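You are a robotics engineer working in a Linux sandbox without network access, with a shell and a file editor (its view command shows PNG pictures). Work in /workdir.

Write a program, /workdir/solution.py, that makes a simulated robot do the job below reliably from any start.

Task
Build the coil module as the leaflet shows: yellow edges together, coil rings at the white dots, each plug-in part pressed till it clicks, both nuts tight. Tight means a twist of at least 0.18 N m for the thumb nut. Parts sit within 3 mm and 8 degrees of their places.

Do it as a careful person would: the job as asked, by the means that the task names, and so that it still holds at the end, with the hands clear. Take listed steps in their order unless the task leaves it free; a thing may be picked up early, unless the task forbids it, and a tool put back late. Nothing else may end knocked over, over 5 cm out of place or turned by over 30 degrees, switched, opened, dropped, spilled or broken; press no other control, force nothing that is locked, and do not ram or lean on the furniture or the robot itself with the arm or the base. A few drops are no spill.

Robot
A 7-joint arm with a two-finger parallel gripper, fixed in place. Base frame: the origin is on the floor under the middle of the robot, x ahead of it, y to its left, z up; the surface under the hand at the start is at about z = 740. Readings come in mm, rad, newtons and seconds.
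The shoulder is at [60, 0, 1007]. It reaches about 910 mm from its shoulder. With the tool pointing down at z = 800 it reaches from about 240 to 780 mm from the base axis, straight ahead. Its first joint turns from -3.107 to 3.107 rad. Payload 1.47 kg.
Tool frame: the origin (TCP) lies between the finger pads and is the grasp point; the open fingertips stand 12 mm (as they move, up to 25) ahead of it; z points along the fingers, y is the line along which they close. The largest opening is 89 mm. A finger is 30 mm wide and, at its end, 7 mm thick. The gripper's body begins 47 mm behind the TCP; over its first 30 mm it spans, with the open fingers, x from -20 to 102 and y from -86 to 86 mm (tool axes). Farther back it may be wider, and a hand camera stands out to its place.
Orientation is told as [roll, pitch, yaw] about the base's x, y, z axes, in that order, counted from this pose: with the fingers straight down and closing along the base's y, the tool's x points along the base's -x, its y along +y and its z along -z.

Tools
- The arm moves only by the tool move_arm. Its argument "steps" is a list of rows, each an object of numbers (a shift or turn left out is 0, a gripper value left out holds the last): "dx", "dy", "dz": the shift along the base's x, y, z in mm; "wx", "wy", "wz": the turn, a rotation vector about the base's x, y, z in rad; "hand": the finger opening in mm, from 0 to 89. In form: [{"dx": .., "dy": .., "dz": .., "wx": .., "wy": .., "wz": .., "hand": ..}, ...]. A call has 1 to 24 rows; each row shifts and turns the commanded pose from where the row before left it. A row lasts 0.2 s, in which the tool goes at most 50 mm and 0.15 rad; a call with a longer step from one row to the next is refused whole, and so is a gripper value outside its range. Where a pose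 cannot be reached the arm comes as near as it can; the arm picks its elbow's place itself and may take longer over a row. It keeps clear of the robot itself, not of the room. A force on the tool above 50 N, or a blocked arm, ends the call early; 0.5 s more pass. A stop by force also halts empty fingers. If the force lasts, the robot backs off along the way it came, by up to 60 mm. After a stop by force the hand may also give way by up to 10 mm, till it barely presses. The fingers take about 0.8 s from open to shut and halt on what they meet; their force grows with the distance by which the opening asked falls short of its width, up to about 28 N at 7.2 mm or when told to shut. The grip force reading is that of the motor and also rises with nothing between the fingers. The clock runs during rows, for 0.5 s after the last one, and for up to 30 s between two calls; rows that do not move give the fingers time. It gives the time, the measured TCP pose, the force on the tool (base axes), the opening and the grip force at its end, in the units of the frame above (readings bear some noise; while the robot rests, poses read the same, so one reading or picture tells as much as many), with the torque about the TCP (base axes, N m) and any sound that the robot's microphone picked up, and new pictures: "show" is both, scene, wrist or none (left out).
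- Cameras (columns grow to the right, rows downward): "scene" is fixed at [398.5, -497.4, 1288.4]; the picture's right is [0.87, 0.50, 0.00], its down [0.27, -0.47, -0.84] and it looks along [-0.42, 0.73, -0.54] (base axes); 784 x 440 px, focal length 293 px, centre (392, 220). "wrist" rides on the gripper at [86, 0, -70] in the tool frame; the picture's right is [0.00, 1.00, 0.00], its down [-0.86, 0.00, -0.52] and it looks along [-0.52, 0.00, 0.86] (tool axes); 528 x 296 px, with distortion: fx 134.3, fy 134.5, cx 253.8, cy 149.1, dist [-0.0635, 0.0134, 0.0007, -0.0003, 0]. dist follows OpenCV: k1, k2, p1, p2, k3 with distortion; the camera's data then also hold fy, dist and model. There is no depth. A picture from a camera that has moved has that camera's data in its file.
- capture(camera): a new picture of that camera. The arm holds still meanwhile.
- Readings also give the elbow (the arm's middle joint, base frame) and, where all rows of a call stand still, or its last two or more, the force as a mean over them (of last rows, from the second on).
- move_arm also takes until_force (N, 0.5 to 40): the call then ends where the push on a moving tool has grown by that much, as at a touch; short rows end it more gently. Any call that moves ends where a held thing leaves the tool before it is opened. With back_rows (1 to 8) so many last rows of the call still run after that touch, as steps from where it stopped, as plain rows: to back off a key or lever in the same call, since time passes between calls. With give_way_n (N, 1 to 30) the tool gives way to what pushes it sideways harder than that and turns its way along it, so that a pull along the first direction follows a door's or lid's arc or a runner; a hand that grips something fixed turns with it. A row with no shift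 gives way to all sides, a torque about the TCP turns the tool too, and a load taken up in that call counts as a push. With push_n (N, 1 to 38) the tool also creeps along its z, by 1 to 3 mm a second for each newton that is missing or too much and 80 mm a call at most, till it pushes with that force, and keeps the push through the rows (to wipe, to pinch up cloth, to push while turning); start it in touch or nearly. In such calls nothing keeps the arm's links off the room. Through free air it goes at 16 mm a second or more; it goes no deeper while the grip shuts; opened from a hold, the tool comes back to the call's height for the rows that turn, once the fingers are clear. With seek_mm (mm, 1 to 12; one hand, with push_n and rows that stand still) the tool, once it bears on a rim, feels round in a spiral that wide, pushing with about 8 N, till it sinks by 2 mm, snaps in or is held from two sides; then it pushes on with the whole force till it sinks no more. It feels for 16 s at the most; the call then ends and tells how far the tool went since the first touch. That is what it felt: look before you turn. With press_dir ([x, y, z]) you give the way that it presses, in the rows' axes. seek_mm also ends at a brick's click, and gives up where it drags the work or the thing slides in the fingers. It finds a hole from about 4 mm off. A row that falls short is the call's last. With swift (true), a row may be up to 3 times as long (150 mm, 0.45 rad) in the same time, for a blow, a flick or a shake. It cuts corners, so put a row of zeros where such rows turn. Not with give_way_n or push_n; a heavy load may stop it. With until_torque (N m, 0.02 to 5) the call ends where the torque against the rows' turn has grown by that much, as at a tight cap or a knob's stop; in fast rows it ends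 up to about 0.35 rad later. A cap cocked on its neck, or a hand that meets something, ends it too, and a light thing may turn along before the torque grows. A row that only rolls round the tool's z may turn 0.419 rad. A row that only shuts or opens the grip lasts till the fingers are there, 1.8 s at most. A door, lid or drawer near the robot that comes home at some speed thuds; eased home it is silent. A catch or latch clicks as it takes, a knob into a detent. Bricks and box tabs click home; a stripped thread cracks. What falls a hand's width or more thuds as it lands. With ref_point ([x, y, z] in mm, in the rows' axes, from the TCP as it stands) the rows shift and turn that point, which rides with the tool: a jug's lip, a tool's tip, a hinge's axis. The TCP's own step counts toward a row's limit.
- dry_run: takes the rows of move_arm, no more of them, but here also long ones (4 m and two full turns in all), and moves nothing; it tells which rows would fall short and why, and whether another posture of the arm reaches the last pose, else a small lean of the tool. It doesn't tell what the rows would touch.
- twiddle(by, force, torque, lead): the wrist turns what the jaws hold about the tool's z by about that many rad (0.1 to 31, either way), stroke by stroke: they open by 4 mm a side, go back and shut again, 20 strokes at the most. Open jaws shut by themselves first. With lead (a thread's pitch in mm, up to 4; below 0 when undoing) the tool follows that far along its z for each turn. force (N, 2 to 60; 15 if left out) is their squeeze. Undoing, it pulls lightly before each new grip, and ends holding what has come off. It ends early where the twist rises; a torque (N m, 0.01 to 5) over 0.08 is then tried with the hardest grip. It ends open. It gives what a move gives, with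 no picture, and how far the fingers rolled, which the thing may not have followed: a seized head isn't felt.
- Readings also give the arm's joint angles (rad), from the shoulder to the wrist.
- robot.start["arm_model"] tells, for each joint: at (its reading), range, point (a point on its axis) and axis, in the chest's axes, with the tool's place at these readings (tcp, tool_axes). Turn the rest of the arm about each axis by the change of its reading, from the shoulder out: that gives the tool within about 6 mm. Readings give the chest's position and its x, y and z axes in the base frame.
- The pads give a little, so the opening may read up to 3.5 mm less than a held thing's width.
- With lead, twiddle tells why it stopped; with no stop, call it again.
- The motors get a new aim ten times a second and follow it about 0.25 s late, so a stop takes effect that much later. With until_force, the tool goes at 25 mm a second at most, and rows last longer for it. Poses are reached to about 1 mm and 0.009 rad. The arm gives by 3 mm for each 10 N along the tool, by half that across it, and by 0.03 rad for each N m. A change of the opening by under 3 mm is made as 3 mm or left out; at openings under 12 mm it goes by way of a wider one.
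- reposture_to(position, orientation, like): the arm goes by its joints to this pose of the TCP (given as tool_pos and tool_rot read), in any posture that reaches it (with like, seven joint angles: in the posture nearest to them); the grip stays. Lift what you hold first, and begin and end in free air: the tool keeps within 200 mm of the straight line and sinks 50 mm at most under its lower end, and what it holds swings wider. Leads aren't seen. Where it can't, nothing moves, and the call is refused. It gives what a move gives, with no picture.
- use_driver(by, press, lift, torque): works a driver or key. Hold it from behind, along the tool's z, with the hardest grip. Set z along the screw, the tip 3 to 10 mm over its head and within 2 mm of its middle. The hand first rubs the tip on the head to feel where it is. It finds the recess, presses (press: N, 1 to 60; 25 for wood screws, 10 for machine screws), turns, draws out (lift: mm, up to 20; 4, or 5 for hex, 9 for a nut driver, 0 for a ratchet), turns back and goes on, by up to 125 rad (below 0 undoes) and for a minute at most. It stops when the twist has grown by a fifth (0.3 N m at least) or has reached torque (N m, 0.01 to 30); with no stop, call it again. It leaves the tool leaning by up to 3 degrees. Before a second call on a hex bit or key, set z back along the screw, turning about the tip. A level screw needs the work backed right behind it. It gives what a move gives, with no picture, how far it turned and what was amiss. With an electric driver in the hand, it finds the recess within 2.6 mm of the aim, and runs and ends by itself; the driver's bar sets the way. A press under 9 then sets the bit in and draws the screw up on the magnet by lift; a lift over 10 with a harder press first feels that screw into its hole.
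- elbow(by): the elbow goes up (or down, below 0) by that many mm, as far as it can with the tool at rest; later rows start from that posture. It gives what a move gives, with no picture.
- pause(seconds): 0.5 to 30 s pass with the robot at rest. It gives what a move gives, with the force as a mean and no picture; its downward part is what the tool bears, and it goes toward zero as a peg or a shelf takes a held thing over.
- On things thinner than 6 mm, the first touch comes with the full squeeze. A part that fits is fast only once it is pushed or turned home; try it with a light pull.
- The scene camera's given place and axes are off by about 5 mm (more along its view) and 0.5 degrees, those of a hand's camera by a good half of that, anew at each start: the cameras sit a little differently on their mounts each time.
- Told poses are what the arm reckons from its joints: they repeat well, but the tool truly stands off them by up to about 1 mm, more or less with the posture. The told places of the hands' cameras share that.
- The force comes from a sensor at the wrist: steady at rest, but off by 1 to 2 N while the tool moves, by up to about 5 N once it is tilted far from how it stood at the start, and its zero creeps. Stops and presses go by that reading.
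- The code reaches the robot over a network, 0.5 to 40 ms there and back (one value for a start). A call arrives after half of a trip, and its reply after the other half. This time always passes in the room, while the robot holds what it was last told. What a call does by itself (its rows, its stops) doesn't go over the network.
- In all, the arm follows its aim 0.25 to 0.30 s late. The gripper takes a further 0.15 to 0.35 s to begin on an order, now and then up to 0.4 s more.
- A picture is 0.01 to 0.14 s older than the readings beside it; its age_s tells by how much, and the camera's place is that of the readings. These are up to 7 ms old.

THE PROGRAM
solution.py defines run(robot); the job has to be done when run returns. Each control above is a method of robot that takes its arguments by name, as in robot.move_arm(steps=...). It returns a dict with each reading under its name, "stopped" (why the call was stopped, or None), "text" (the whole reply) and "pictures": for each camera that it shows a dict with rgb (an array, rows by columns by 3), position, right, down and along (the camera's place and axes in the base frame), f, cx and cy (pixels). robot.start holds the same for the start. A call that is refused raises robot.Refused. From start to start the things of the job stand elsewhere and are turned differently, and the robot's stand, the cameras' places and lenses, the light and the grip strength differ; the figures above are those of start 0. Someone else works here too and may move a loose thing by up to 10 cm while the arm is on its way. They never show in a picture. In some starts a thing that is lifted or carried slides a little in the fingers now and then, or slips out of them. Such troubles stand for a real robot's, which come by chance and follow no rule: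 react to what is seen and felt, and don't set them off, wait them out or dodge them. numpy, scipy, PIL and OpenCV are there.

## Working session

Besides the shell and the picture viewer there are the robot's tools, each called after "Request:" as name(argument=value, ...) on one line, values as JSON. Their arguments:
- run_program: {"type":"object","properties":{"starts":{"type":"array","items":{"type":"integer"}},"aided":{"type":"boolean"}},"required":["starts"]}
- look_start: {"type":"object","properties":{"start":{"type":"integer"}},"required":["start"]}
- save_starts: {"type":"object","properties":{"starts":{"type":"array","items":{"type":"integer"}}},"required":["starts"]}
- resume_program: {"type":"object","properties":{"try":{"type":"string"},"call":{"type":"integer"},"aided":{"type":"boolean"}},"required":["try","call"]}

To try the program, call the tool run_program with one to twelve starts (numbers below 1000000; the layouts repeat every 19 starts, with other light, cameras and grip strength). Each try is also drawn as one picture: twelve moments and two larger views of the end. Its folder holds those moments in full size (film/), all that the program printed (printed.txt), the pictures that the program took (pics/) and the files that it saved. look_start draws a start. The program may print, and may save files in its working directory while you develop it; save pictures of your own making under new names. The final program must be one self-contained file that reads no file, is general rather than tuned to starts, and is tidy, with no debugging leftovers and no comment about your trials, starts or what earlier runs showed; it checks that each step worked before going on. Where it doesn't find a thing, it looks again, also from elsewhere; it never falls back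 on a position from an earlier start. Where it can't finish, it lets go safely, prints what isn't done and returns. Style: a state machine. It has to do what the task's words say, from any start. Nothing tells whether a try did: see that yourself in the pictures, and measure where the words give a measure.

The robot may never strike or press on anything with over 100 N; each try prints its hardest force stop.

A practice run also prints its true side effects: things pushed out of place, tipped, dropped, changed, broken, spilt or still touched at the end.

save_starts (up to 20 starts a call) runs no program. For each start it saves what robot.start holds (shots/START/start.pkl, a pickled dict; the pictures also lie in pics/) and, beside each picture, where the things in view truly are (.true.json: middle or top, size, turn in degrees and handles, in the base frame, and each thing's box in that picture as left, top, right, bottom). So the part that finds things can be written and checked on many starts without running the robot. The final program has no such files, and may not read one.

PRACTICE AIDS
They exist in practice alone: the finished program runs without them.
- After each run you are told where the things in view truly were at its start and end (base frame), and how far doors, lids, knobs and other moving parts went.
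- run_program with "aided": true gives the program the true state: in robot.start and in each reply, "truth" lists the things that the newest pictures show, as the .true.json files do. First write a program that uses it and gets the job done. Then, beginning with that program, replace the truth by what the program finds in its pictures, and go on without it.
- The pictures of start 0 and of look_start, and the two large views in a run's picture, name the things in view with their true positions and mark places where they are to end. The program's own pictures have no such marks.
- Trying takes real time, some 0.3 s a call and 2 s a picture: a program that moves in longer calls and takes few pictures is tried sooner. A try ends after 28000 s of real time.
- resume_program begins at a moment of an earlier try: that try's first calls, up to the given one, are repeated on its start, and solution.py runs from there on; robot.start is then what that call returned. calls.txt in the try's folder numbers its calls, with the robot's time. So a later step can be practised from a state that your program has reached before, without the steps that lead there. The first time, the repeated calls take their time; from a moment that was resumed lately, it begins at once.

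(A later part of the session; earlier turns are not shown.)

```bash
cd /workdir && cat src/k_world.py src/l_job.py; for f in base.py t_plan.py fake.py record.py survey2.py build.py; do echo "### $f"; cat dev/$f; done
```

```text
# ---------------------------------------------------------------- what is where

COUNTS = {"sleeve": 2, "capacitor": 2, "relay": 2, "terminal": 1, "fuse": 1, "nut": 2, "coil": 8}
# scores from which a find is believed
LEAST_SCORE = {"coil": 0.3, "sleeve": 0.4, "capacitor": 0.4, "relay": 0.42, "terminal": 0.42, "fuse": 0.42, "nut": 0.42,
               "chassis": 0.4, "board": 0.42, "cover": 0.3, "rack": 0.33, "tray": 0.38, "holder": 0.38,
               "board rest": 0.4, "cover rest": 0.3, "leaflet foot": 0.2}
HEADINGS = {"board": np.arange(0, 360, 6), "cover": np.arange(0, 180, 5), "leaflet foot": np.arange(-30, 31, 3)}
CLUTTER_HEIGHT = 28.0


def mark_of(thing):
    return apply(thing.frame, MARKS[thing.kind][1])


def freedom_of(kind):
    return FREE if kind in PINCHES and kind != "chassis" else FLAT


class World:
    """All that is known about the bench."""

    def __init__(self, shoulder, views):
        self.shoulder = shoulder
        self.bench, self.half_width = find_bench(views)
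        self.big, self.loose = {"leaflet": Thing("back row", self.bench @ pose((0, 365, 0)))}, []
        self.fitted = []                # kinds with their frames on the chassis
        size = np.array(Relief.SIZE) // 4
        self.cells = (lattice(*map(np.arange, size), [0]) * 4 * Relief.CELL + Relief.CORNER).reshape(*size, 3)
        self.bare = np.zeros(size, bool)
        self.explained = np.zeros(size, bool)

    @property
    def chassis(self):
        return self.big["chassis"]

    def module(self):
        return [Thing(kind, self.chassis.frame @ frame) for kind, frame in self.fitted]

    def things(self, without=None):
        return [thing for thing in [*self.big.values(), *self.loose] if thing is not without] + self.module()

    def missing(self, kind):
        return COUNTS[kind] - sum(thing.kind == kind for thing in self.things())

    def forget(self, thing):
        self.loose = [other for other in self.loose if other is not thing]
        self.big = {kind: other for kind, other in self.big.items() if other is not thing}

    def remember(self, thing):
        if thing.kind in COUNTS:
            self.loose.append(thing)
        else:
            self.big[thing.kind] = thing

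    def on_bench(self, local, inset):
        return (np.abs(local[..., 0]) < self.half_width - inset) & (local[..., 1] > inset)

    def relief(self, without=None):
        """The heights of the known things, of what else covers the table, of the back wall and the robot."""
        unknown = ndimage.binary_opening(self.on_bench(self.cells, 15) & ~self.bare & ~self.explained, np.ones((2, 2)))
        column = np.linalg.norm((apply(self.bench, self.cells) - self.shoulder)[..., :2], axis=2) < 90
        heights = np.max([unknown * CLUTTER_HEIGHT, column * 330, (self.cells[..., 1] > BENCH_DEPTH) * 900], 0)
        return Relief(self.bench, self.things(without), np.kron(heights, np.ones((4, 4))).astype(np.float32))

    def note_bare_table(self, views):
        points = apply(self.bench, self.cells)
        for view in views:
            near = np.linalg.norm(points - view.eye, axis=2) < 480
            self.bare |= near & (sample(view.paints[0] * view.clear, view.project(points)) > 0.6)
        self.explained |= Relief(self.bench, self.things()).heights(points, 14) > 0

    def find_big(self, kind, views, around=None, reach=130):
        """Looks for a big thing, all over the bench or round a place; returns whether it was found."""
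        if around is None:
            region = self.bench @ pose((0, 300, 0)), self.half_width, 300
        else:
            region = pose((*around[:2], TABLE_Z), self.bench[:3, :3]), reach, reach
        thing = find_plate(kind, views, *region, HEADINGS.get(kind, np.arange(-54, 55, 6)))
        if thing is None or thing.score < LEAST_SCORE[kind]:
            return False
        self.remember(Thing("leaflet", thing.frame, thing.score) if kind == "leaflet foot" else thing)
        return True

    def take_stock(self, views):
        """Finds everything anew in views of the whole bench."""
        placed = [kind for kind, _ in self.fitted]
        for kind in ("chassis", "rack", "tray", "holder", "board", "cover", "leaflet foot"):
            if kind not in placed and not self.confirm(self.big.get(kind), views):
                self.find_big(kind, views)
        if "chassis" not in self.big:
            raise Trouble("the chassis is not to be seen")
        plates = [self.big[kind] for kind in ("chassis", "rack", "tray", "holder", "board") if kind in self.big]
        if not placed:
            fit(plates, views, [freedom_of(plate.kind) for plate in plates], plates,
                (3, 3, 2.5, 2, 1.5, 1.2, 1.2, 1.2), calibrate=True)
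        for kind in ("board", "cover"):
            if kind in self.big and kind + " rest" not in self.big:
                self.find_big(kind + " rest", views, self.big[kind].centre)
        self.find_loose(views, self.bench @ pose((0, 290, 0)), self.half_width, 330)

    def confirm(self, thing, views):
        """Refits a known big thing; returns whether it is still there."""
        if thing is None:
            return False
        found = improve(thing.kind, thing.frame, views, freedom_of(thing.kind), 3.0)
        if found.score < 0.8 * LEAST_SCORE[thing.kind]:
            return False
        fit([found], views, [freedom_of(thing.kind)], self.things(thing))
        thing.frame, thing.score = found.frame, found.score
        return True

    def find_loose(self, views, frame, half_width, half_depth, doubted=None):
        """Finds the small parts in a region anew."""
        def inside(thing):
            mark = mark_of(thing)
            return ((np.abs(apply(inverse(frame), mark)[:2]) < (half_width - 8, half_depth - 8)).all()
                    and np.count_nonzero(nearness(views, mark[None])) > 1)

        old = [thing for thing in self.loose if inside(thing)]
        self.loose = [thing for thing in self.loose if thing not in old]
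        ground, known = self.relief(), self.things()
        found = [improve(thing.kind, thing.frame, views, FREE, 2.5, self.highest(ground, thing.centre)) for thing in old]
        sure = [new for new, thing in zip(found, old) if new.score > LEAST_SCORE[new.kind] + 0.12 and thing is not doubted]
        space = Space(views, frame, half_width, half_depth)
        for kind in COUNTS:
            wanted = self.missing(kind) - sum(thing.kind == kind for thing in sure)
            for patch in space.patches(MARKS[kind][0], 2 * wanted + 3, known + sure) if wanted > 0 else ():
                found += spot(kind, patch, views, self.highest(ground, patch))
        for thing in sorted(found, key=lambda thing: -thing.score):
            if thing.kind == "sleeve" and thing.frame[2, 2] < 0:
                thing.frame = thing.frame @ pose(76 * Z, turn(math.pi * X))
            if (thing.score > LEAST_SCORE[thing.kind] and self.missing(thing.kind) > 0
                    and not any(thing.clashes(other) for other in self.things())):
                self.loose.append(thing)
        for thing in filter(found.__contains__, self.loose):
            fit([thing], views, [FREE], self.things(), (2, 1.5, 1.2, 1.2))
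        self.note_bare_table(views)

    @staticmethod
    def highest(ground, point):
        """How high over the table a part's foot may be near that point."""
        return float(np.clip(ground.heights(point, 25), 12, 45)) + 2

    def free_spots(self, relief, room, near, count=14):
        """Well separated bare places within easy reach, each with a cost."""
        points = apply(self.bench, self.cells)
        bare = ndimage.binary_erosion(self.bare, disc(room / 6 - 1)) & self.on_bench(self.cells, 55)
        points = points[bare & (relief.heights(points, room) == 0)]
        reach = np.linalg.norm((points - self.shoulder)[:, :2], axis=1)
        costs = (np.maximum(0, np.abs(reach - 510) - 90) / 80 + np.linalg.norm(points - near, axis=1) / 500
                 + 0.4 * (relief.heights(points, room + 20) > 0))
        spots = []
        while len(spots) < count and np.isfinite(costs).any():
            spots.append((points[costs.argmin()], costs.min()))
            costs[np.linalg.norm(points - spots[-1][0], axis=1) < 40] = np.inf
        return spots

    def table_places(self, thing, relief, attitude):
        """Frames, with costs, at which a small part rests on the table in that attitude."""
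        low = (thing.shape.extremes @ attitude[2]).min()
        room = 14 + np.linalg.norm(((thing.shape.extremes - thing.shape.middle) @ attitude.T)[:, :2], axis=1).max()
        return [(pose(point - rotation @ thing.shape.middle * (1, 1, 0) - low * Z, rotation), cost)
                for point, cost in self.free_spots(relief, round(room), thing.centre)
                for rotation in turns(np.outer(np.radians(np.arange(0, 360, 20)), Z)) @ attitude]

    def parking_places(self, thing, relief):
        """Frames, with costs, at which a plate lies level and within easy reach on the table or on other plates."""
        half = thing.shape.extremes.max(0)
        under = lattice(np.linspace(-half[0], half[0], 40), np.linspace(-half[1], half[1], 24), [0])
        quarters = [((under[:, :2] * signs) > 15).all(1) for signs in lattice((-1, 1), (-1, 1))]
        plates = Relief(self.bench, [other for other in self.big.values() if other.kind not in PINCHES or other is self.chassis])
        spots = apply(self.bench, lattice(np.arange(-500, 501, 20), np.arange(80, 400, 20), [0]))
        spots = spots[np.abs(np.linalg.norm((spots - self.shoulder)[:, :2], axis=1) - 520) < 150]
        places = []
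        for rotation in turns(np.outer(np.radians(np.arange(0, 360, 15)), Z)):
            points = spots[:, None] + under @ rotation.T
            bearing = plates.heights(points, 3)
            level = bearing.max(1)
            steady = np.all([(bearing[:, quarter] > level[:, None] - 1.2).any(1) for quarter in quarters], 0)
            good = np.nonzero(steady & (level < 21) & (relief.heights(points, 9).max(1) < level + 1.5))[0]
            costs = np.linalg.norm(spots[good] - self.chassis.centre, axis=1) / 300
            places += [(pose(spots[good[k]] + level[good[k]] * Z, rotation), costs[k]) for k in np.argsort(costs)[:8:2]]
        return places

    def plan(self, kinematics, thing, goals):
        """The move that fits the thing, or else one that leaves it better placed for that; or None."""
        planner = Planner(kinematics, self.relief(thing), thing)
        goals = [(frame, 0) for goal in goals for frame in likenesses(thing.kind, goal)]
        move = planner.best_move(goals, *FITTING_LEAN.get(thing.kind, (0.3, 6)), True)
        for places in self.stopovers(thing, planner.relief):
            move = move or planner.best_move(places(), 1.45, 1.0, False)
        return move

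    def stopovers(self, thing, relief):
        """Ways to list the places where a thing may be put down for a new grip, the most useful first."""
        if thing.kind in ("board", "cover"):
            return [lambda: self.parking_places(thing, relief)]

        def upright():
            if thing.kind != "fuse":
                return self.table_places(thing, relief, np.eye(3))
            slots = likenesses("fuse", self.big["tray"].frame @ pose(FUSE_SLOT)) if "tray" in self.big else []
            return [(slot, 0) for slot in slots if np.linalg.norm(slot[:3, 3] - thing.frame[:3, 3]) > 8]

        def lying():
            return [place for side in (1, -1) for place in self.table_places(thing, relief, turn(side * math.pi / 2 * X))]

        return [upright, lying]


# the most that the hand may lean while it fits a thing, and what each radian of that costs
FITTING_LEAN = {"board": (0.8, 2), "cover": (0.8, 2), "nut": (0.02, 50), "sleeve": (0.3, 8)}
# ---------------------------------------------------------------- the job, as a state machine

def leaflet_steps():
    """The leaflet's steps in their order: a kind, and the frames on the chassis that its parts go to."""
    seat = BOARD_LEVEL + BOARD_THICKNESS
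    steps = [("board", [pose(BOARD_LEVEL * Z)])]
    steps += [(kind, [pose((*at, seat)) for at in places]) for kind, places in SOCKETS.items()]
    steps += [("sleeve", [pose((x, 0, seat)) for x in (-STUD_X, STUD_X)]), ("cover", [pose((seat + 76) * Z)])]
    return steps + [("nut", [pose((x, 0, seat + 79)) for x in (-STUD_X, STUD_X)])]


def in_hand(move, tool, view, others):
    """How the hand truly holds the thing, from a picture: it may have slid or swung between the pads."""
    kind, shape = move.thing.kind, move.thing.shape
    pinched = tool @ pose(Z * (fingertip(move.pinch.width) - 10))
    relative = inverse(pinched) @ tool @ inverse(move.hold)
    down = -retreat(tool) @ tool[:3, :3]
    basis = np.array([[*down, 0, 0, 0], [*np.cross(Y, down), 0, 0, 0], [0, 0, 0, *Y]])
    spread = np.array([6.0, 0.8, 0.04])

    def frame_for(slip):
        return pinched @ nudged(np.eye(4), slip @ basis) @ relative

    slips = lattice(np.arange(-2, 16.0), [0], np.arange(-0.4, 0.41, 0.04) * min(1, 60 / shape.radius))
    scores = view.agreement(shape, np.array([frame_for(slip) for slip in slips]), 0.8)[0]
    slip = slips[np.argmax(scores - np.abs(slips) @ (0.006, 0, 0.3))]
    outer = (basis.reshape(-1, 3) @ tool[:3, :3].T).reshape(-1, 6)
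    for reach in (2, 1.5, 1.2, 1.2):
        thing = Thing(kind, frame_for(slip))
        edges = Edges(thing, view, reach, in_the_way(thing, view, others))
        rows, prior = edges.rows(pinched[:3, 3]) @ outer.T, np.diag(1.5 / spread ** 2)
        slip = slip + np.linalg.solve(rows.T @ (rows * edges.weights[:, None]) + prior,
                                      rows.T @ (edges.weights * edges.misses) - prior @ slip)
    return inverse(frame_for(slip)) @ tool, slip, scores.max()


class Job:
    """Each state is a method that returns the next state."""

    def __init__(self, robot):
        self.arm = Arm(robot)
        views = [View(picture, Camera()) for picture in robot.start["pictures"].values()]
        self.world = World(self.arm.kinematics.shoulder, views)
        self.steps = leaflet_steps()
        self.views, self.part, self.move = [], None, None
        self.holding = False
        self.setbacks = 0

    def run(self):
        state = self.survey
        while state:
            try:
                state = state()
            except Trouble as trouble:
                print(f"{state.__name__}: {trouble}")
                self.setbacks += 1
                state = self.recover if self.setbacks < MOST_SETBACKS else self.give_up

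    # ---- looking

    def look_at(self, point, sides, height):
        """Pictures of a point from several sides."""
        relief, views = self.world.relief(), []
        for side in sides:
            tool = self.arm.viewpoint(point, side, height, relief)
            if tool is not None:
                self.arm.travel(tool, relief)
                views.append(self.arm.look())
        return views

    def tour(self):
        bench, views = self.world.bench, []
        rounds = ((np.linspace(-480, 480, 7), 110, -1.3), (np.linspace(450, -450, 6), 330, 0.0),
                  (np.linspace(-450, 450, 7), 70, 1.3))
        for stations, depth, side in rounds:
            for station in stations:
                views += self.look_at(apply(bench, (station, depth, 0)), [side], 215)
        return views

    def survey(self):
        self.world.take_stock(self.tour())
        return self.choose
### base.py
import sys,os,json,glob,pickle,time
os.chdir('/workdir');sys.path[:0]=['/workdir','/workdir/dev']
def source(upto='z'):
    return '\n\n'.join(open(f).read() for f in sorted(glob.glob('src/*.py')) if os.path.basename(f)[0]<=upto)
open('/tmp/SRC.py','w').write(source(os.environ.get('UPTO','z')))
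exec(compile(open('/tmp/SRC.py').read(),'/tmp/SRC.py','exec'),globals())
from mosaic import survey,pictures
from mont import mont
from logs import load
TRUTH=json.load(open('dev/truth.json'))
def truth(n,name): return [t for t in TRUTH[str(n%19)] if t['name']==name]
np.set_printoptions(precision=2,suppress=True,linewidth=170)
COL={'coil':(255,0,255),'board':(255,0,0),'chassis':(255,0,0)}
def crop(view,c,half,n=300,things=(),col=(255,255,0)):
    c=np.array(c,float);d=unit(c-view.eye);ex=unit(view.frame[:3,0]-d*(d@view.frame[:3,0]));ey=np.cross(d,ex)
    g=(np.arange(n)+.5)/n*2*half-half
    im=sample(view.image,view.project(c+g[None,:,None]*ex+g[:,None,None]*ey),cv2.INTER_CUBIC)
    im=np.ascontiguousarray(np.clip(im,0,255).astype(np.uint8))
    for t in things:
        P=apply(t.frame,t.shape.outline(apply(inverse(t.frame),view.eye),half/n*(8 if n<500 else 12))[0])-view.eye
        P=P*(np.linalg.norm(c-view.eye)/(P@d))[:,None]
        for u,v in zip((P@ex+half)/2/half*n,(P@ey+half)/2/half*n):
            if 0<=u<n and 0<=v<n: im[int(v),int(u)]=COL.get(t.kind,col)
    return im
def overlay(view,things,k=2):
    im=np.clip(cv2.resize(view.image*(.5+.5*view.clear[...,None]),None,fx=k,fy=k,interpolation=cv2.INTER_CUBIC),0,255).astype(np.uint8)
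    for t in things:
        P=apply(t.frame,t.shape.outline(apply(inverse(t.frame),view.eye),2.5)[0])
        for u,v in (view.project(P)+.5)*k:
            if 0<=u<im.shape[1] and 0<=v<im.shape[0]: im[int(v),int(u)]=COL.get(t.kind,(255,255,0))
    return im
def top(view,frame,z,w,h,res,grid=10,at=(0,0)):
    xs=np.arange(-w/2,w/2,res)+res/2+at[0];ys=-(np.arange(-h/2,h/2,res)+res/2)+at[1]
    P=np.stack(np.broadcast_arrays(xs[None],ys[:,None],z),-1)
    im=np.ascontiguousarray(np.clip(sample(view.image,view.project(apply(frame,P)),cv2.INTER_CUBIC),0,255).astype(np.uint8))
    if grid:
        for x in range(-500,500,grid):
            for y in range(-500,500,grid):
                u,v=int((x-at[0]+w/2)/res),int((h/2-y+at[1])/res)
                if 0<=u<im.shape[1] and 0<=v<im.shape[0]: cv2.circle(im,(u,v),2 if x%50==0 and y%50==0 else 0,(255,0,0),-1)
    return im
def tool_of(r): return pose(r['tool_pos'],Rotation.from_euler('xyz',r['tool_rot']).as_matrix()@np.diag([-1.,1,-1]))
def xview(p,cam):
    v=View(p,cam);v.tool=tool_of(p['reading']);v.gap=p['reading']['finger_gap']
    v.cover([apply(v.tool,c) for c in box_corners(*hand_boxes(v.gap))[:12] if c[:,2].min()>-90]);v.clear[v.source[...,1]>245]=0
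    return v
def show(f): return '%s yaw %.2f z-axis %s'%(f[:3,3],np.degrees(heading(f[:3,0])),np.round(f[:2,2]*57.3,1))
def cam11():
    c=Camera();c.mount=pickle.load(open('dev/mount11b.pkl','rb'));return c
def stock(n):
    B,hw,m,T=pickle.load(open('dev/stock%d.pkl'%n,'rb'));st,pics=survey(n);cam=Camera();cam.mount=m
    return st,B,hw,[Thing(*t) for t in T],[xview(p,cam) for p in pics]
### t_plan.py
exec(open('dev/base.py').read())
NAMES={'coil':'plug-in coil','sleeve':'spacer sleeve','cover':'guard cover','board':'circuit board','chassis':'module chassis','relay':'relay','capacitor':'capacitor'}
def stock_world(n):
    st,pics=survey(n);cam=Camera();V=[xview(p,cam) for p in pics];t0=time.time();kin=Kinematics(st)
    w=World(kin.shoulder,V);w.take_stock(V)
    print(n,'%.0fs'%(time.time()-t0),' '.join('%s %.0f'%(k[:7],100*t.score) for k,t in w.big.items()),'|',' '.join('%s %s'%(k[:4],','.join('%.0f'%(100*t.score) for t in w.loose if t.kind==k)) for k in COUNTS))
    msg=''
    for k,name in NAMES.items():
        mine=[x for x in w.things() if x.kind==k]
        d=[min([np.linalg.norm(x.centre-t['centre']) for x in mine]+[999]) for t in truth(n,name)]
        if d and max(d)>3.5: msg+=' %s %s'%(k[:4],' '.join('%.0f'%e for e in sorted(d) if e>3.5))
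    print('   err',msg,'missing',[k for k in COUNTS if w.missing(k)],flush=True)
    pickle.dump((w.bench,w.half_width,cam.mount,[(x.kind,x.frame,x.score) for x in w.things()]),open('dev/stock%d.pkl'%n,'wb'))
    pickle.dump((w.bare,w.explained),open('dev/bare%d.pkl'%n,'wb'))
if __name__=='__main__':
    for n in map(int,sys.argv[1:]): stock_world(n)
### fake.py
class Fake:
    """kinematic stand-in"""
    class Refused(Exception): pass
    def __init__(s,st):
        s.start=st;s.kin=Kinematics(st);s.tool=tool_of(st);s.q=np.array(st['joint angles']);s.gap=89;s.t=0;s.path=[]
    def r(s): return dict(stopped=None,time=s.t,tool_pos=s.tool[:3,3].tolist(),tool_rot=Rotation.from_matrix(s.tool[:3,:3]*(-1,1,-1)).as_euler('xyz').tolist(),finger_gap=s.gap,**{'joint angles':s.q})
    def move_arm(s,steps,**k):
        for w in steps:
            d=np.array([w.get(k,0) for k in ROW_KEYS]);assert np.linalg.norm(d[:3])<=50 and np.linalg.norm(d[3:])<=.15
            s.tool=nudged(s.tool,d);s.gap=w.get('hand',s.gap);q=s.kin.solve(s.tool,near=s.q,spare=0);s.t+=.2;s.path.append(s.tool)
            if q is None: print('short',s.tool[:3,3])
            else: s.q=q
        return s.r()
    def reposture_to(s,position,orientation,like): s.q=np.array(like);print('repost');return s.r()
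    def capture(s,camera): return {'pictures':s.start['pictures']}
### record.py


# ======== development only
import pickle as _pickle, time as _time, traceback as _tb
class Recorder:
    def __init__(s, robot, fn='log.pkl'):
        s._r = robot; s.start = robot.start; s.Refused = robot.Refused; s._f = open(fn, 'wb'); s.n = 0
        _pickle.dump(('start', {}, dict(robot.start)), s._f)
    def __getattr__(s, name):
        f = getattr(s._r, name)
        def call(**k):
            s.n += 1
            try:
                r = f(**k)
            except s.Refused as e:
                _pickle.dump((name, k, ('refused', str(e))), s._f); s._f.flush(); raise
            _pickle.dump((name, k, dict(r)), s._f); s._f.flush()
            return r
        return call
### survey2.py
def run(robot):
    job=Job(Recorder(robot))
    old=job.arm.take_posture
    def tp(tool,j):
        a=job.arm.joints;t=job.arm.reading['time'];old(tool,j);print('repost',a.round(2),j.round(2),job.arm.joints.round(2),'%.1f'%(job.arm.reading['time']-t))
    job.arm.take_posture=tp
    V=job.tour();print(len(V),job.arm.reading['time'])
### build.py
import sys,glob,os
os.chdir('/workdir')
upto=sys.argv[1];extra=sys.argv[2:]
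s='\n\n'.join(open(f).read() for f in sorted(glob.glob('src/*.py')) if os.path.basename(f)[0]<=upto)
for f in extra: s+='\n'+open('dev/'+f).read()
open('solution.py','w').write(s)
compile(s,'solution.py','exec')
```

Request:
run_program(starts=[0,7,11,16], aided=true)

```text
start 0: the program ran to its end; ended at 58 s after 43 calls; force stops 0; side effects: none; picture: runs/015_start0/film.png
truly, at the start (base frame, mm): module chassis middle [455.0, 424.0, 796.0], turned -43.0 degrees; circuit board middle [259.0, 731.0, 773.0], turned -123.0 degrees; spacer sleeve middle [283.0, 321.0, 788.0], turned -44.0 degrees; spacer sleeve middle [412.0, 196.0, 788.0], turned -44.0 degrees; guard cover middle [758.0, 196.0, 772.0], turned 135.0 degrees; plug-in coil middle [-46.0, 587.0, 747.0], turned 23.0 degrees; plug-in coil middle [-10.0, 512.0, 747.0], turned -159.0 degrees; plug-in coil middle [105.0, 485.0, 783.0], turned -47.0 degrees; plug-in coil middle [118.0, 404.0, 751.0], turned -46.0 degrees; plug-in coil middle [55.0, 608.0, 783.0], turned -47.0 degrees; plug-in coil middle [97.0, 563.0, 783.0], turned -47.0 degrees; plug-in coil middle [140.0, 518.0, 783.0], turned -47.0 degrees; plug-in coil middle [208.0, 477.0, 754.0], turned -39.0 degrees; capacitor middle [684.0, 81.0, 749.0], turned -162.0 degrees; capacitor middle [595.0, 7.0, 749.0], turned 176.0 degrees; relay middle [365.0, 333.0, 746.0], turned -49.0 degrees
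truly, at the end (base frame, mm): module chassis middle [455.0, 424.0, 796.0], turned -43.0 degrees; circuit board middle [259.0, 731.0, 773.0], turned -123.0 degrees; spacer sleeve middle [283.0, 321.0, 788.0], turned -44.0 degrees; spacer sleeve middle [412.0, 196.0, 788.0], turned -44.0 degrees; guard cover middle [758.0, 196.0, 772.0], turned 135.0 degrees; plug-in coil middle [-46.0, 587.0, 747.0], turned 23.0 degrees; plug-in coil middle [-10.0, 512.0, 747.0], turned -159.0 degrees; plug-in coil middle [105.0, 485.0, 783.0], turned -47.0 degrees; plug-in coil middle [118.0, 404.0, 751.0], turned -46.0 degrees; plug-in coil middle [55.0, 608.0, 783.0], turned -47.0 degrees; plug-in coil middle [97.0, 563.0, 783.0], turned -47.0 degrees; plug-in coil middle [140.0, 518.0, 783.0], turned -47.0 degrees; plug-in coil middle [208.0, 477.0, 754.0], turned -39.0 degrees; capacitor middle [684.0, 81.0, 749.0], turned -162.0 degrees; capacitor middle [595.0, 7.0, 749.0], turned 176.0 degrees; relay middle [365.0, 333.0, 746.0], turned -49.0 degrees
repost [ 1.16 -0.05 -0.58  2.35 -0.04  0.84  1.41] [ 0.58 -0.04  0.    2.34 -0.    0.84  1.37] [ 0.83 -0.05 -0.25  2.35 -0.02  0.84  1.39] 1.4
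repost [ 1.17  0.63  0.64  1.53 -0.4   1.11 -1.11] [ 1.65  0.54  0.    1.53  0.    1.06 -1.35] [ 1.61  0.55  0.05  1.54 -0.03  1.06 -1.34] 1.4
repost [ 0.93 -0.2  -0.5   2.48 -0.13  0.84 -1.28] [ 0.42 -0.18  0.    2.48 -0.    0.83 -1.38] [ 0.43 -0.18 -0.01  2.48  0.    0.84 -1.38] 1.3
20 58.2

start 7: the program ran to its end; ended at 58 s after 44 calls; force stops 0; side effects: none; picture: runs/015_start7/film.png
truly, at the start (base frame, mm): module chassis middle [462.0, 577.0, 796.0], turned -45.0 degrees; circuit board middle [265.0, 794.0, 772.0], turned -127.0 degrees; spacer sleeve middle [331.0, 517.0, 788.0], turned -50.0 degrees; spacer sleeve middle [445.0, 378.0, 788.0], turned -50.0 degrees; guard cover middle [732.0, 359.0, 772.0], turned -43.0 degrees; plug-in coil middle [-12.0, 654.0, 745.0], turned -74.0 degrees; plug-in coil middle [57.0, 613.0, 747.0], turned 166.0 degrees; plug-in coil middle [170.0, 585.0, 783.0], turned -45.0 degrees; plug-in coil middle [203.0, 491.0, 751.0], turned -37.0 degrees; plug-in coil middle [46.0, 745.0, 747.0], turned 123.0 degrees; plug-in coil middle [160.0, 663.0, 783.0], turned -45.0 degrees; plug-in coil middle [204.0, 619.0, 783.0], turned -45.0 degrees; plug-in coil middle [247.0, 576.0, 783.0], turned -45.0 degrees; capacitor middle [682.0, 108.0, 749.0], turned 130.0 degrees; capacitor middle [587.0, 366.0, 749.0], turned -51.0 degrees; relay middle [583.0, 113.0, 746.0], turned -22.0 degrees
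truly, at the end (base frame, mm): module chassis middle [462.0, 577.0, 796.0], turned -45.0 degrees; circuit board middle [265.0, 794.0, 772.0], turned -127.0 degrees; spacer sleeve middle [331.0, 517.0, 788.0], turned -50.0 degrees; spacer sleeve middle [445.0, 378.0, 788.0], turned -50.0 degrees; guard cover middle [732.0, 359.0, 772.0], turned -43.0 degrees; plug-in coil middle [-12.0, 654.0, 745.0], turned -74.0 degrees; plug-in coil middle [57.0, 613.0, 747.0], turned 166.0 degrees; plug-in coil middle [170.0, 585.0, 783.0], turned -45.0 degrees; plug-in coil middle [203.0, 491.0, 751.0], turned -37.0 degrees; plug-in coil middle [46.0, 745.0, 747.0], turned 123.0 degrees; plug-in coil middle [160.0, 663.0, 783.0], turned -45.0 degrees; plug-in coil middle [204.0, 619.0, 783.0], turned -45.0 degrees; plug-in coil middle [247.0, 576.0, 783.0], turned -45.0 degrees; capacitor middle [682.0, 108.0, 749.0], turned 130.0 degrees; capacitor middle [587.0, 366.0, 749.0], turned -51.0 degrees; relay middle [583.0, 113.0, 746.0], turned -22.0 degrees
repost [ 1.5   0.27 -0.48  1.99  0.15  0.92  1.25] [ 1.05  0.24  0.    1.99 -0.    0.91  1.36] [ 1.02  0.24  0.03  1.99 -0.01  0.92  1.37] 1.3
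repost [ 1.35  0.96  0.5   1.   -0.45  1.07 -1.16] [ 1.61  0.9   0.    1.01  0.01  1.02 -1.35] [ 1.59  0.9   0.03  1.   -0.02  1.03 -1.34] 1.3
repost [ 0.86  0.23 -0.55  2.05  0.15  0.9  -1.47] [ 0.33  0.2   0.    2.04  0.    0.9  -1.36] [ 0.32  0.2   0.01  2.04 -0.01  0.9  -1.36] 1.3
20 57.6

start 11: the program ran to its end; ended at 60 s after 45 calls; force stops 0; side effects: none; picture: runs/015_start11/film.png
truly, at the start (base frame, mm): module chassis middle [414.0, 403.0, 796.0], turned -43.0 degrees; circuit board middle [206.0, 648.0, 776.0], turned -52.0 degrees; spacer sleeve middle [237.0, 323.0, 788.0], turned -43.0 degrees; spacer sleeve middle [369.0, 201.0, 788.0], turned -43.0 degrees; guard cover middle [670.0, 173.0, 767.0], turned 44.0 degrees; plug-in coil middle [-57.0, 477.0, 745.0], turned -43.0 degrees; plug-in coil middle [-1.0, 438.0, 747.0], turned -49.0 degrees; plug-in coil middle [73.0, 395.0, 752.0], turned -103.0 degrees; plug-in coil middle [146.0, 358.0, 750.0], turned -117.0 degrees; plug-in coil middle [37.0, 600.0, 752.0], turned 38.0 degrees; plug-in coil middle [92.0, 521.0, 783.0], turned -43.0 degrees; plug-in coil middle [138.0, 479.0, 783.0], turned -43.0 degrees; plug-in coil middle [229.0, 393.0, 752.0], turned -141.0 degrees; capacitor middle [400.0, 185.0, 749.0], turned -18.0 degrees; capacitor middle [316.0, 125.0, 749.0], turned -70.0 degrees; relay middle [534.0, 264.0, 746.0], turned -12.0 degrees
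truly, at the end (base frame, mm): module chassis middle [414.0, 403.0, 796.0], turned -43.0 degrees; circuit board middle [206.0, 648.0, 776.0], turned -52.0 degrees; spacer sleeve middle [237.0, 323.0, 788.0], turned -43.0 degrees; spacer sleeve middle [369.0, 201.0, 788.0], turned -43.0 degrees; guard cover middle [670.0, 173.0, 767.0], turned 44.0 degrees; plug-in coil middle [-57.0, 477.0, 745.0], turned -43.0 degrees; plug-in coil middle [-1.0, 438.0, 747.0], turned -49.0 degrees; plug-in coil middle [73.0, 395.0, 752.0], turned -103.0 degrees; plug-in coil middle [146.0, 358.0, 750.0], turned -117.0 degrees; plug-in coil middle [37.0, 600.0, 752.0], turned 38.0 degrees; plug-in coil middle [92.0, 521.0, 783.0], turned -43.0 degrees; plug-in coil middle [138.0, 479.0, 783.0], turned -43.0 degrees; plug-in coil middle [229.0, 393.0, 752.0], turned -141.0 degrees; capacitor middle [400.0, 185.0, 749.0], turned -18.0 degrees; capacitor middle [316.0, 125.0, 749.0], turned -70.0 degrees; relay middle [534.0, 264.0, 746.0], turned -12.0 degrees
repost [ 1.01 -0.25 -0.52  2.52 -0.16  0.84  1.51] [ 0.48 -0.21  0.    2.52  0.    0.83  1.38] [ 0.46 -0.22  0.02  2.52  0.01  0.83  1.38] 1.4
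repost [ 0.86  0.59  0.51  1.54 -0.31  1.1   0.19] [ 1.25  0.53  0.    1.55  0.    1.06 -0.  ] [ 1.23  0.53  0.02  1.55 -0.01  1.06  0.01] 1.2
repost [ 1.3   0.39  0.47  1.83 -0.21  0.97 -1.22] [ 1.71  0.36  0.    1.82  0.    0.96 -1.36] [ 1.66  0.36  0.06  1.82 -0.02  0.96 -1.34] 1.1
repost [ 0.83 -0.42 -0.54  2.65 -0.28  0.87 -1.16] [ 0.29 -0.36  0.    2.65 -0.    0.85 -1.39] [ 0.29 -0.36 -0.    2.65 -0.    0.85 -1.39] 1.3
20 60.0

start 16: the program ran to its end; ended at 63 s after 44 calls; force stops 0; side effects: none; picture: runs/015_start16/film.png
truly, at the start (base frame, mm): module chassis middle [479.0, 510.0, 796.0], turned -41.0 degrees; circuit board middle [254.0, 805.0, 776.0], turned -147.0 degrees; spacer sleeve middle [226.0, 458.0, 788.0], turned -24.0 degrees; spacer sleeve middle [390.0, 384.0, 788.0], turned -24.0 degrees; guard cover middle [682.0, 286.0, 772.0], turned -45.0 degrees; plug-in coil middle [-25.0, 613.0, 752.0], turned 173.0 degrees; plug-in coil middle [85.0, 560.0, 759.0], turned 110.0 degrees; plug-in coil middle [69.0, 486.0, 747.0], turned 16.0 degrees; plug-in coil middle [178.0, 410.0, 747.0], turned 134.0 degrees; plug-in coil middle [26.0, 675.0, 783.0], turned -40.0 degrees; plug-in coil middle [73.0, 635.0, 783.0], turned -40.0 degrees; plug-in coil middle [120.0, 595.0, 783.0], turned -40.0 degrees; plug-in coil middle [185.0, 567.0, 756.0], turned -19.0 degrees; capacitor middle [721.0, 378.0, 749.0], turned 45.0 degrees; capacitor middle [378.0, 231.0, 749.0], turned 125.0 degrees; relay middle [691.0, 104.0, 746.0], turned 157.0 degrees
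truly, at the end (base frame, mm): module chassis middle [479.0, 510.0, 796.0], turned -41.0 degrees; circuit board middle [254.0, 805.0, 776.0], turned -147.0 degrees; spacer sleeve middle [226.0, 458.0, 788.0], turned -24.0 degrees; spacer sleeve middle [390.0, 384.0, 788.0], turned -24.0 degrees; guard cover middle [682.0, 286.0, 772.0], turned -45.0 degrees; plug-in coil middle [-25.0, 613.0, 752.0], turned 173.0 degrees; plug-in coil middle [85.0, 560.0, 759.0], turned 110.0 degrees; plug-in coil middle [69.0, 486.0, 747.0], turned 16.0 degrees; plug-in coil middle [178.0, 410.0, 747.0], turned 134.0 degrees; plug-in coil middle [26.0, 675.0, 783.0], turned -40.0 degrees; plug-in coil middle [73.0, 635.0, 783.0], turned -40.0 degrees; plug-in coil middle [120.0, 595.0, 783.0], turned -40.0 degrees; plug-in coil middle [185.0, 567.0, 756.0], turned -19.0 degrees; capacitor middle [721.0, 378.0, 749.0], turned 45.0 degrees; capacitor middle [378.0, 231.0, 749.0], turned 125.0 degrees; relay middle [691.0, 104.0, 746.0], turned 157.0 degrees
repost [ 1.22  0.11 -0.56  2.18  0.08  0.87  1.3 ] [ 0.66  0.09  0.    2.18 -0.    0.87  1.37] [ 0.73  0.09 -0.07  2.19  0.01  0.86  1.36] 1.5
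repost [ 1.24  0.86  0.65  1.16 -0.5   1.27 -1.11] [ 1.62  0.76  0.    1.18 -0.    1.2  -1.35] [ 1.6   0.76  0.04  1.18 -0.03  1.2  -1.34] 1.5
repost [ 0.83  0.15 -0.62  2.14  0.11  0.89 -1.45] [ 0.22  0.12  0.    2.15  0.    0.88 -1.37] [ 0.21  0.12  0.02  2.15 -0.    0.88 -1.36] 1.4
20 63.1
```

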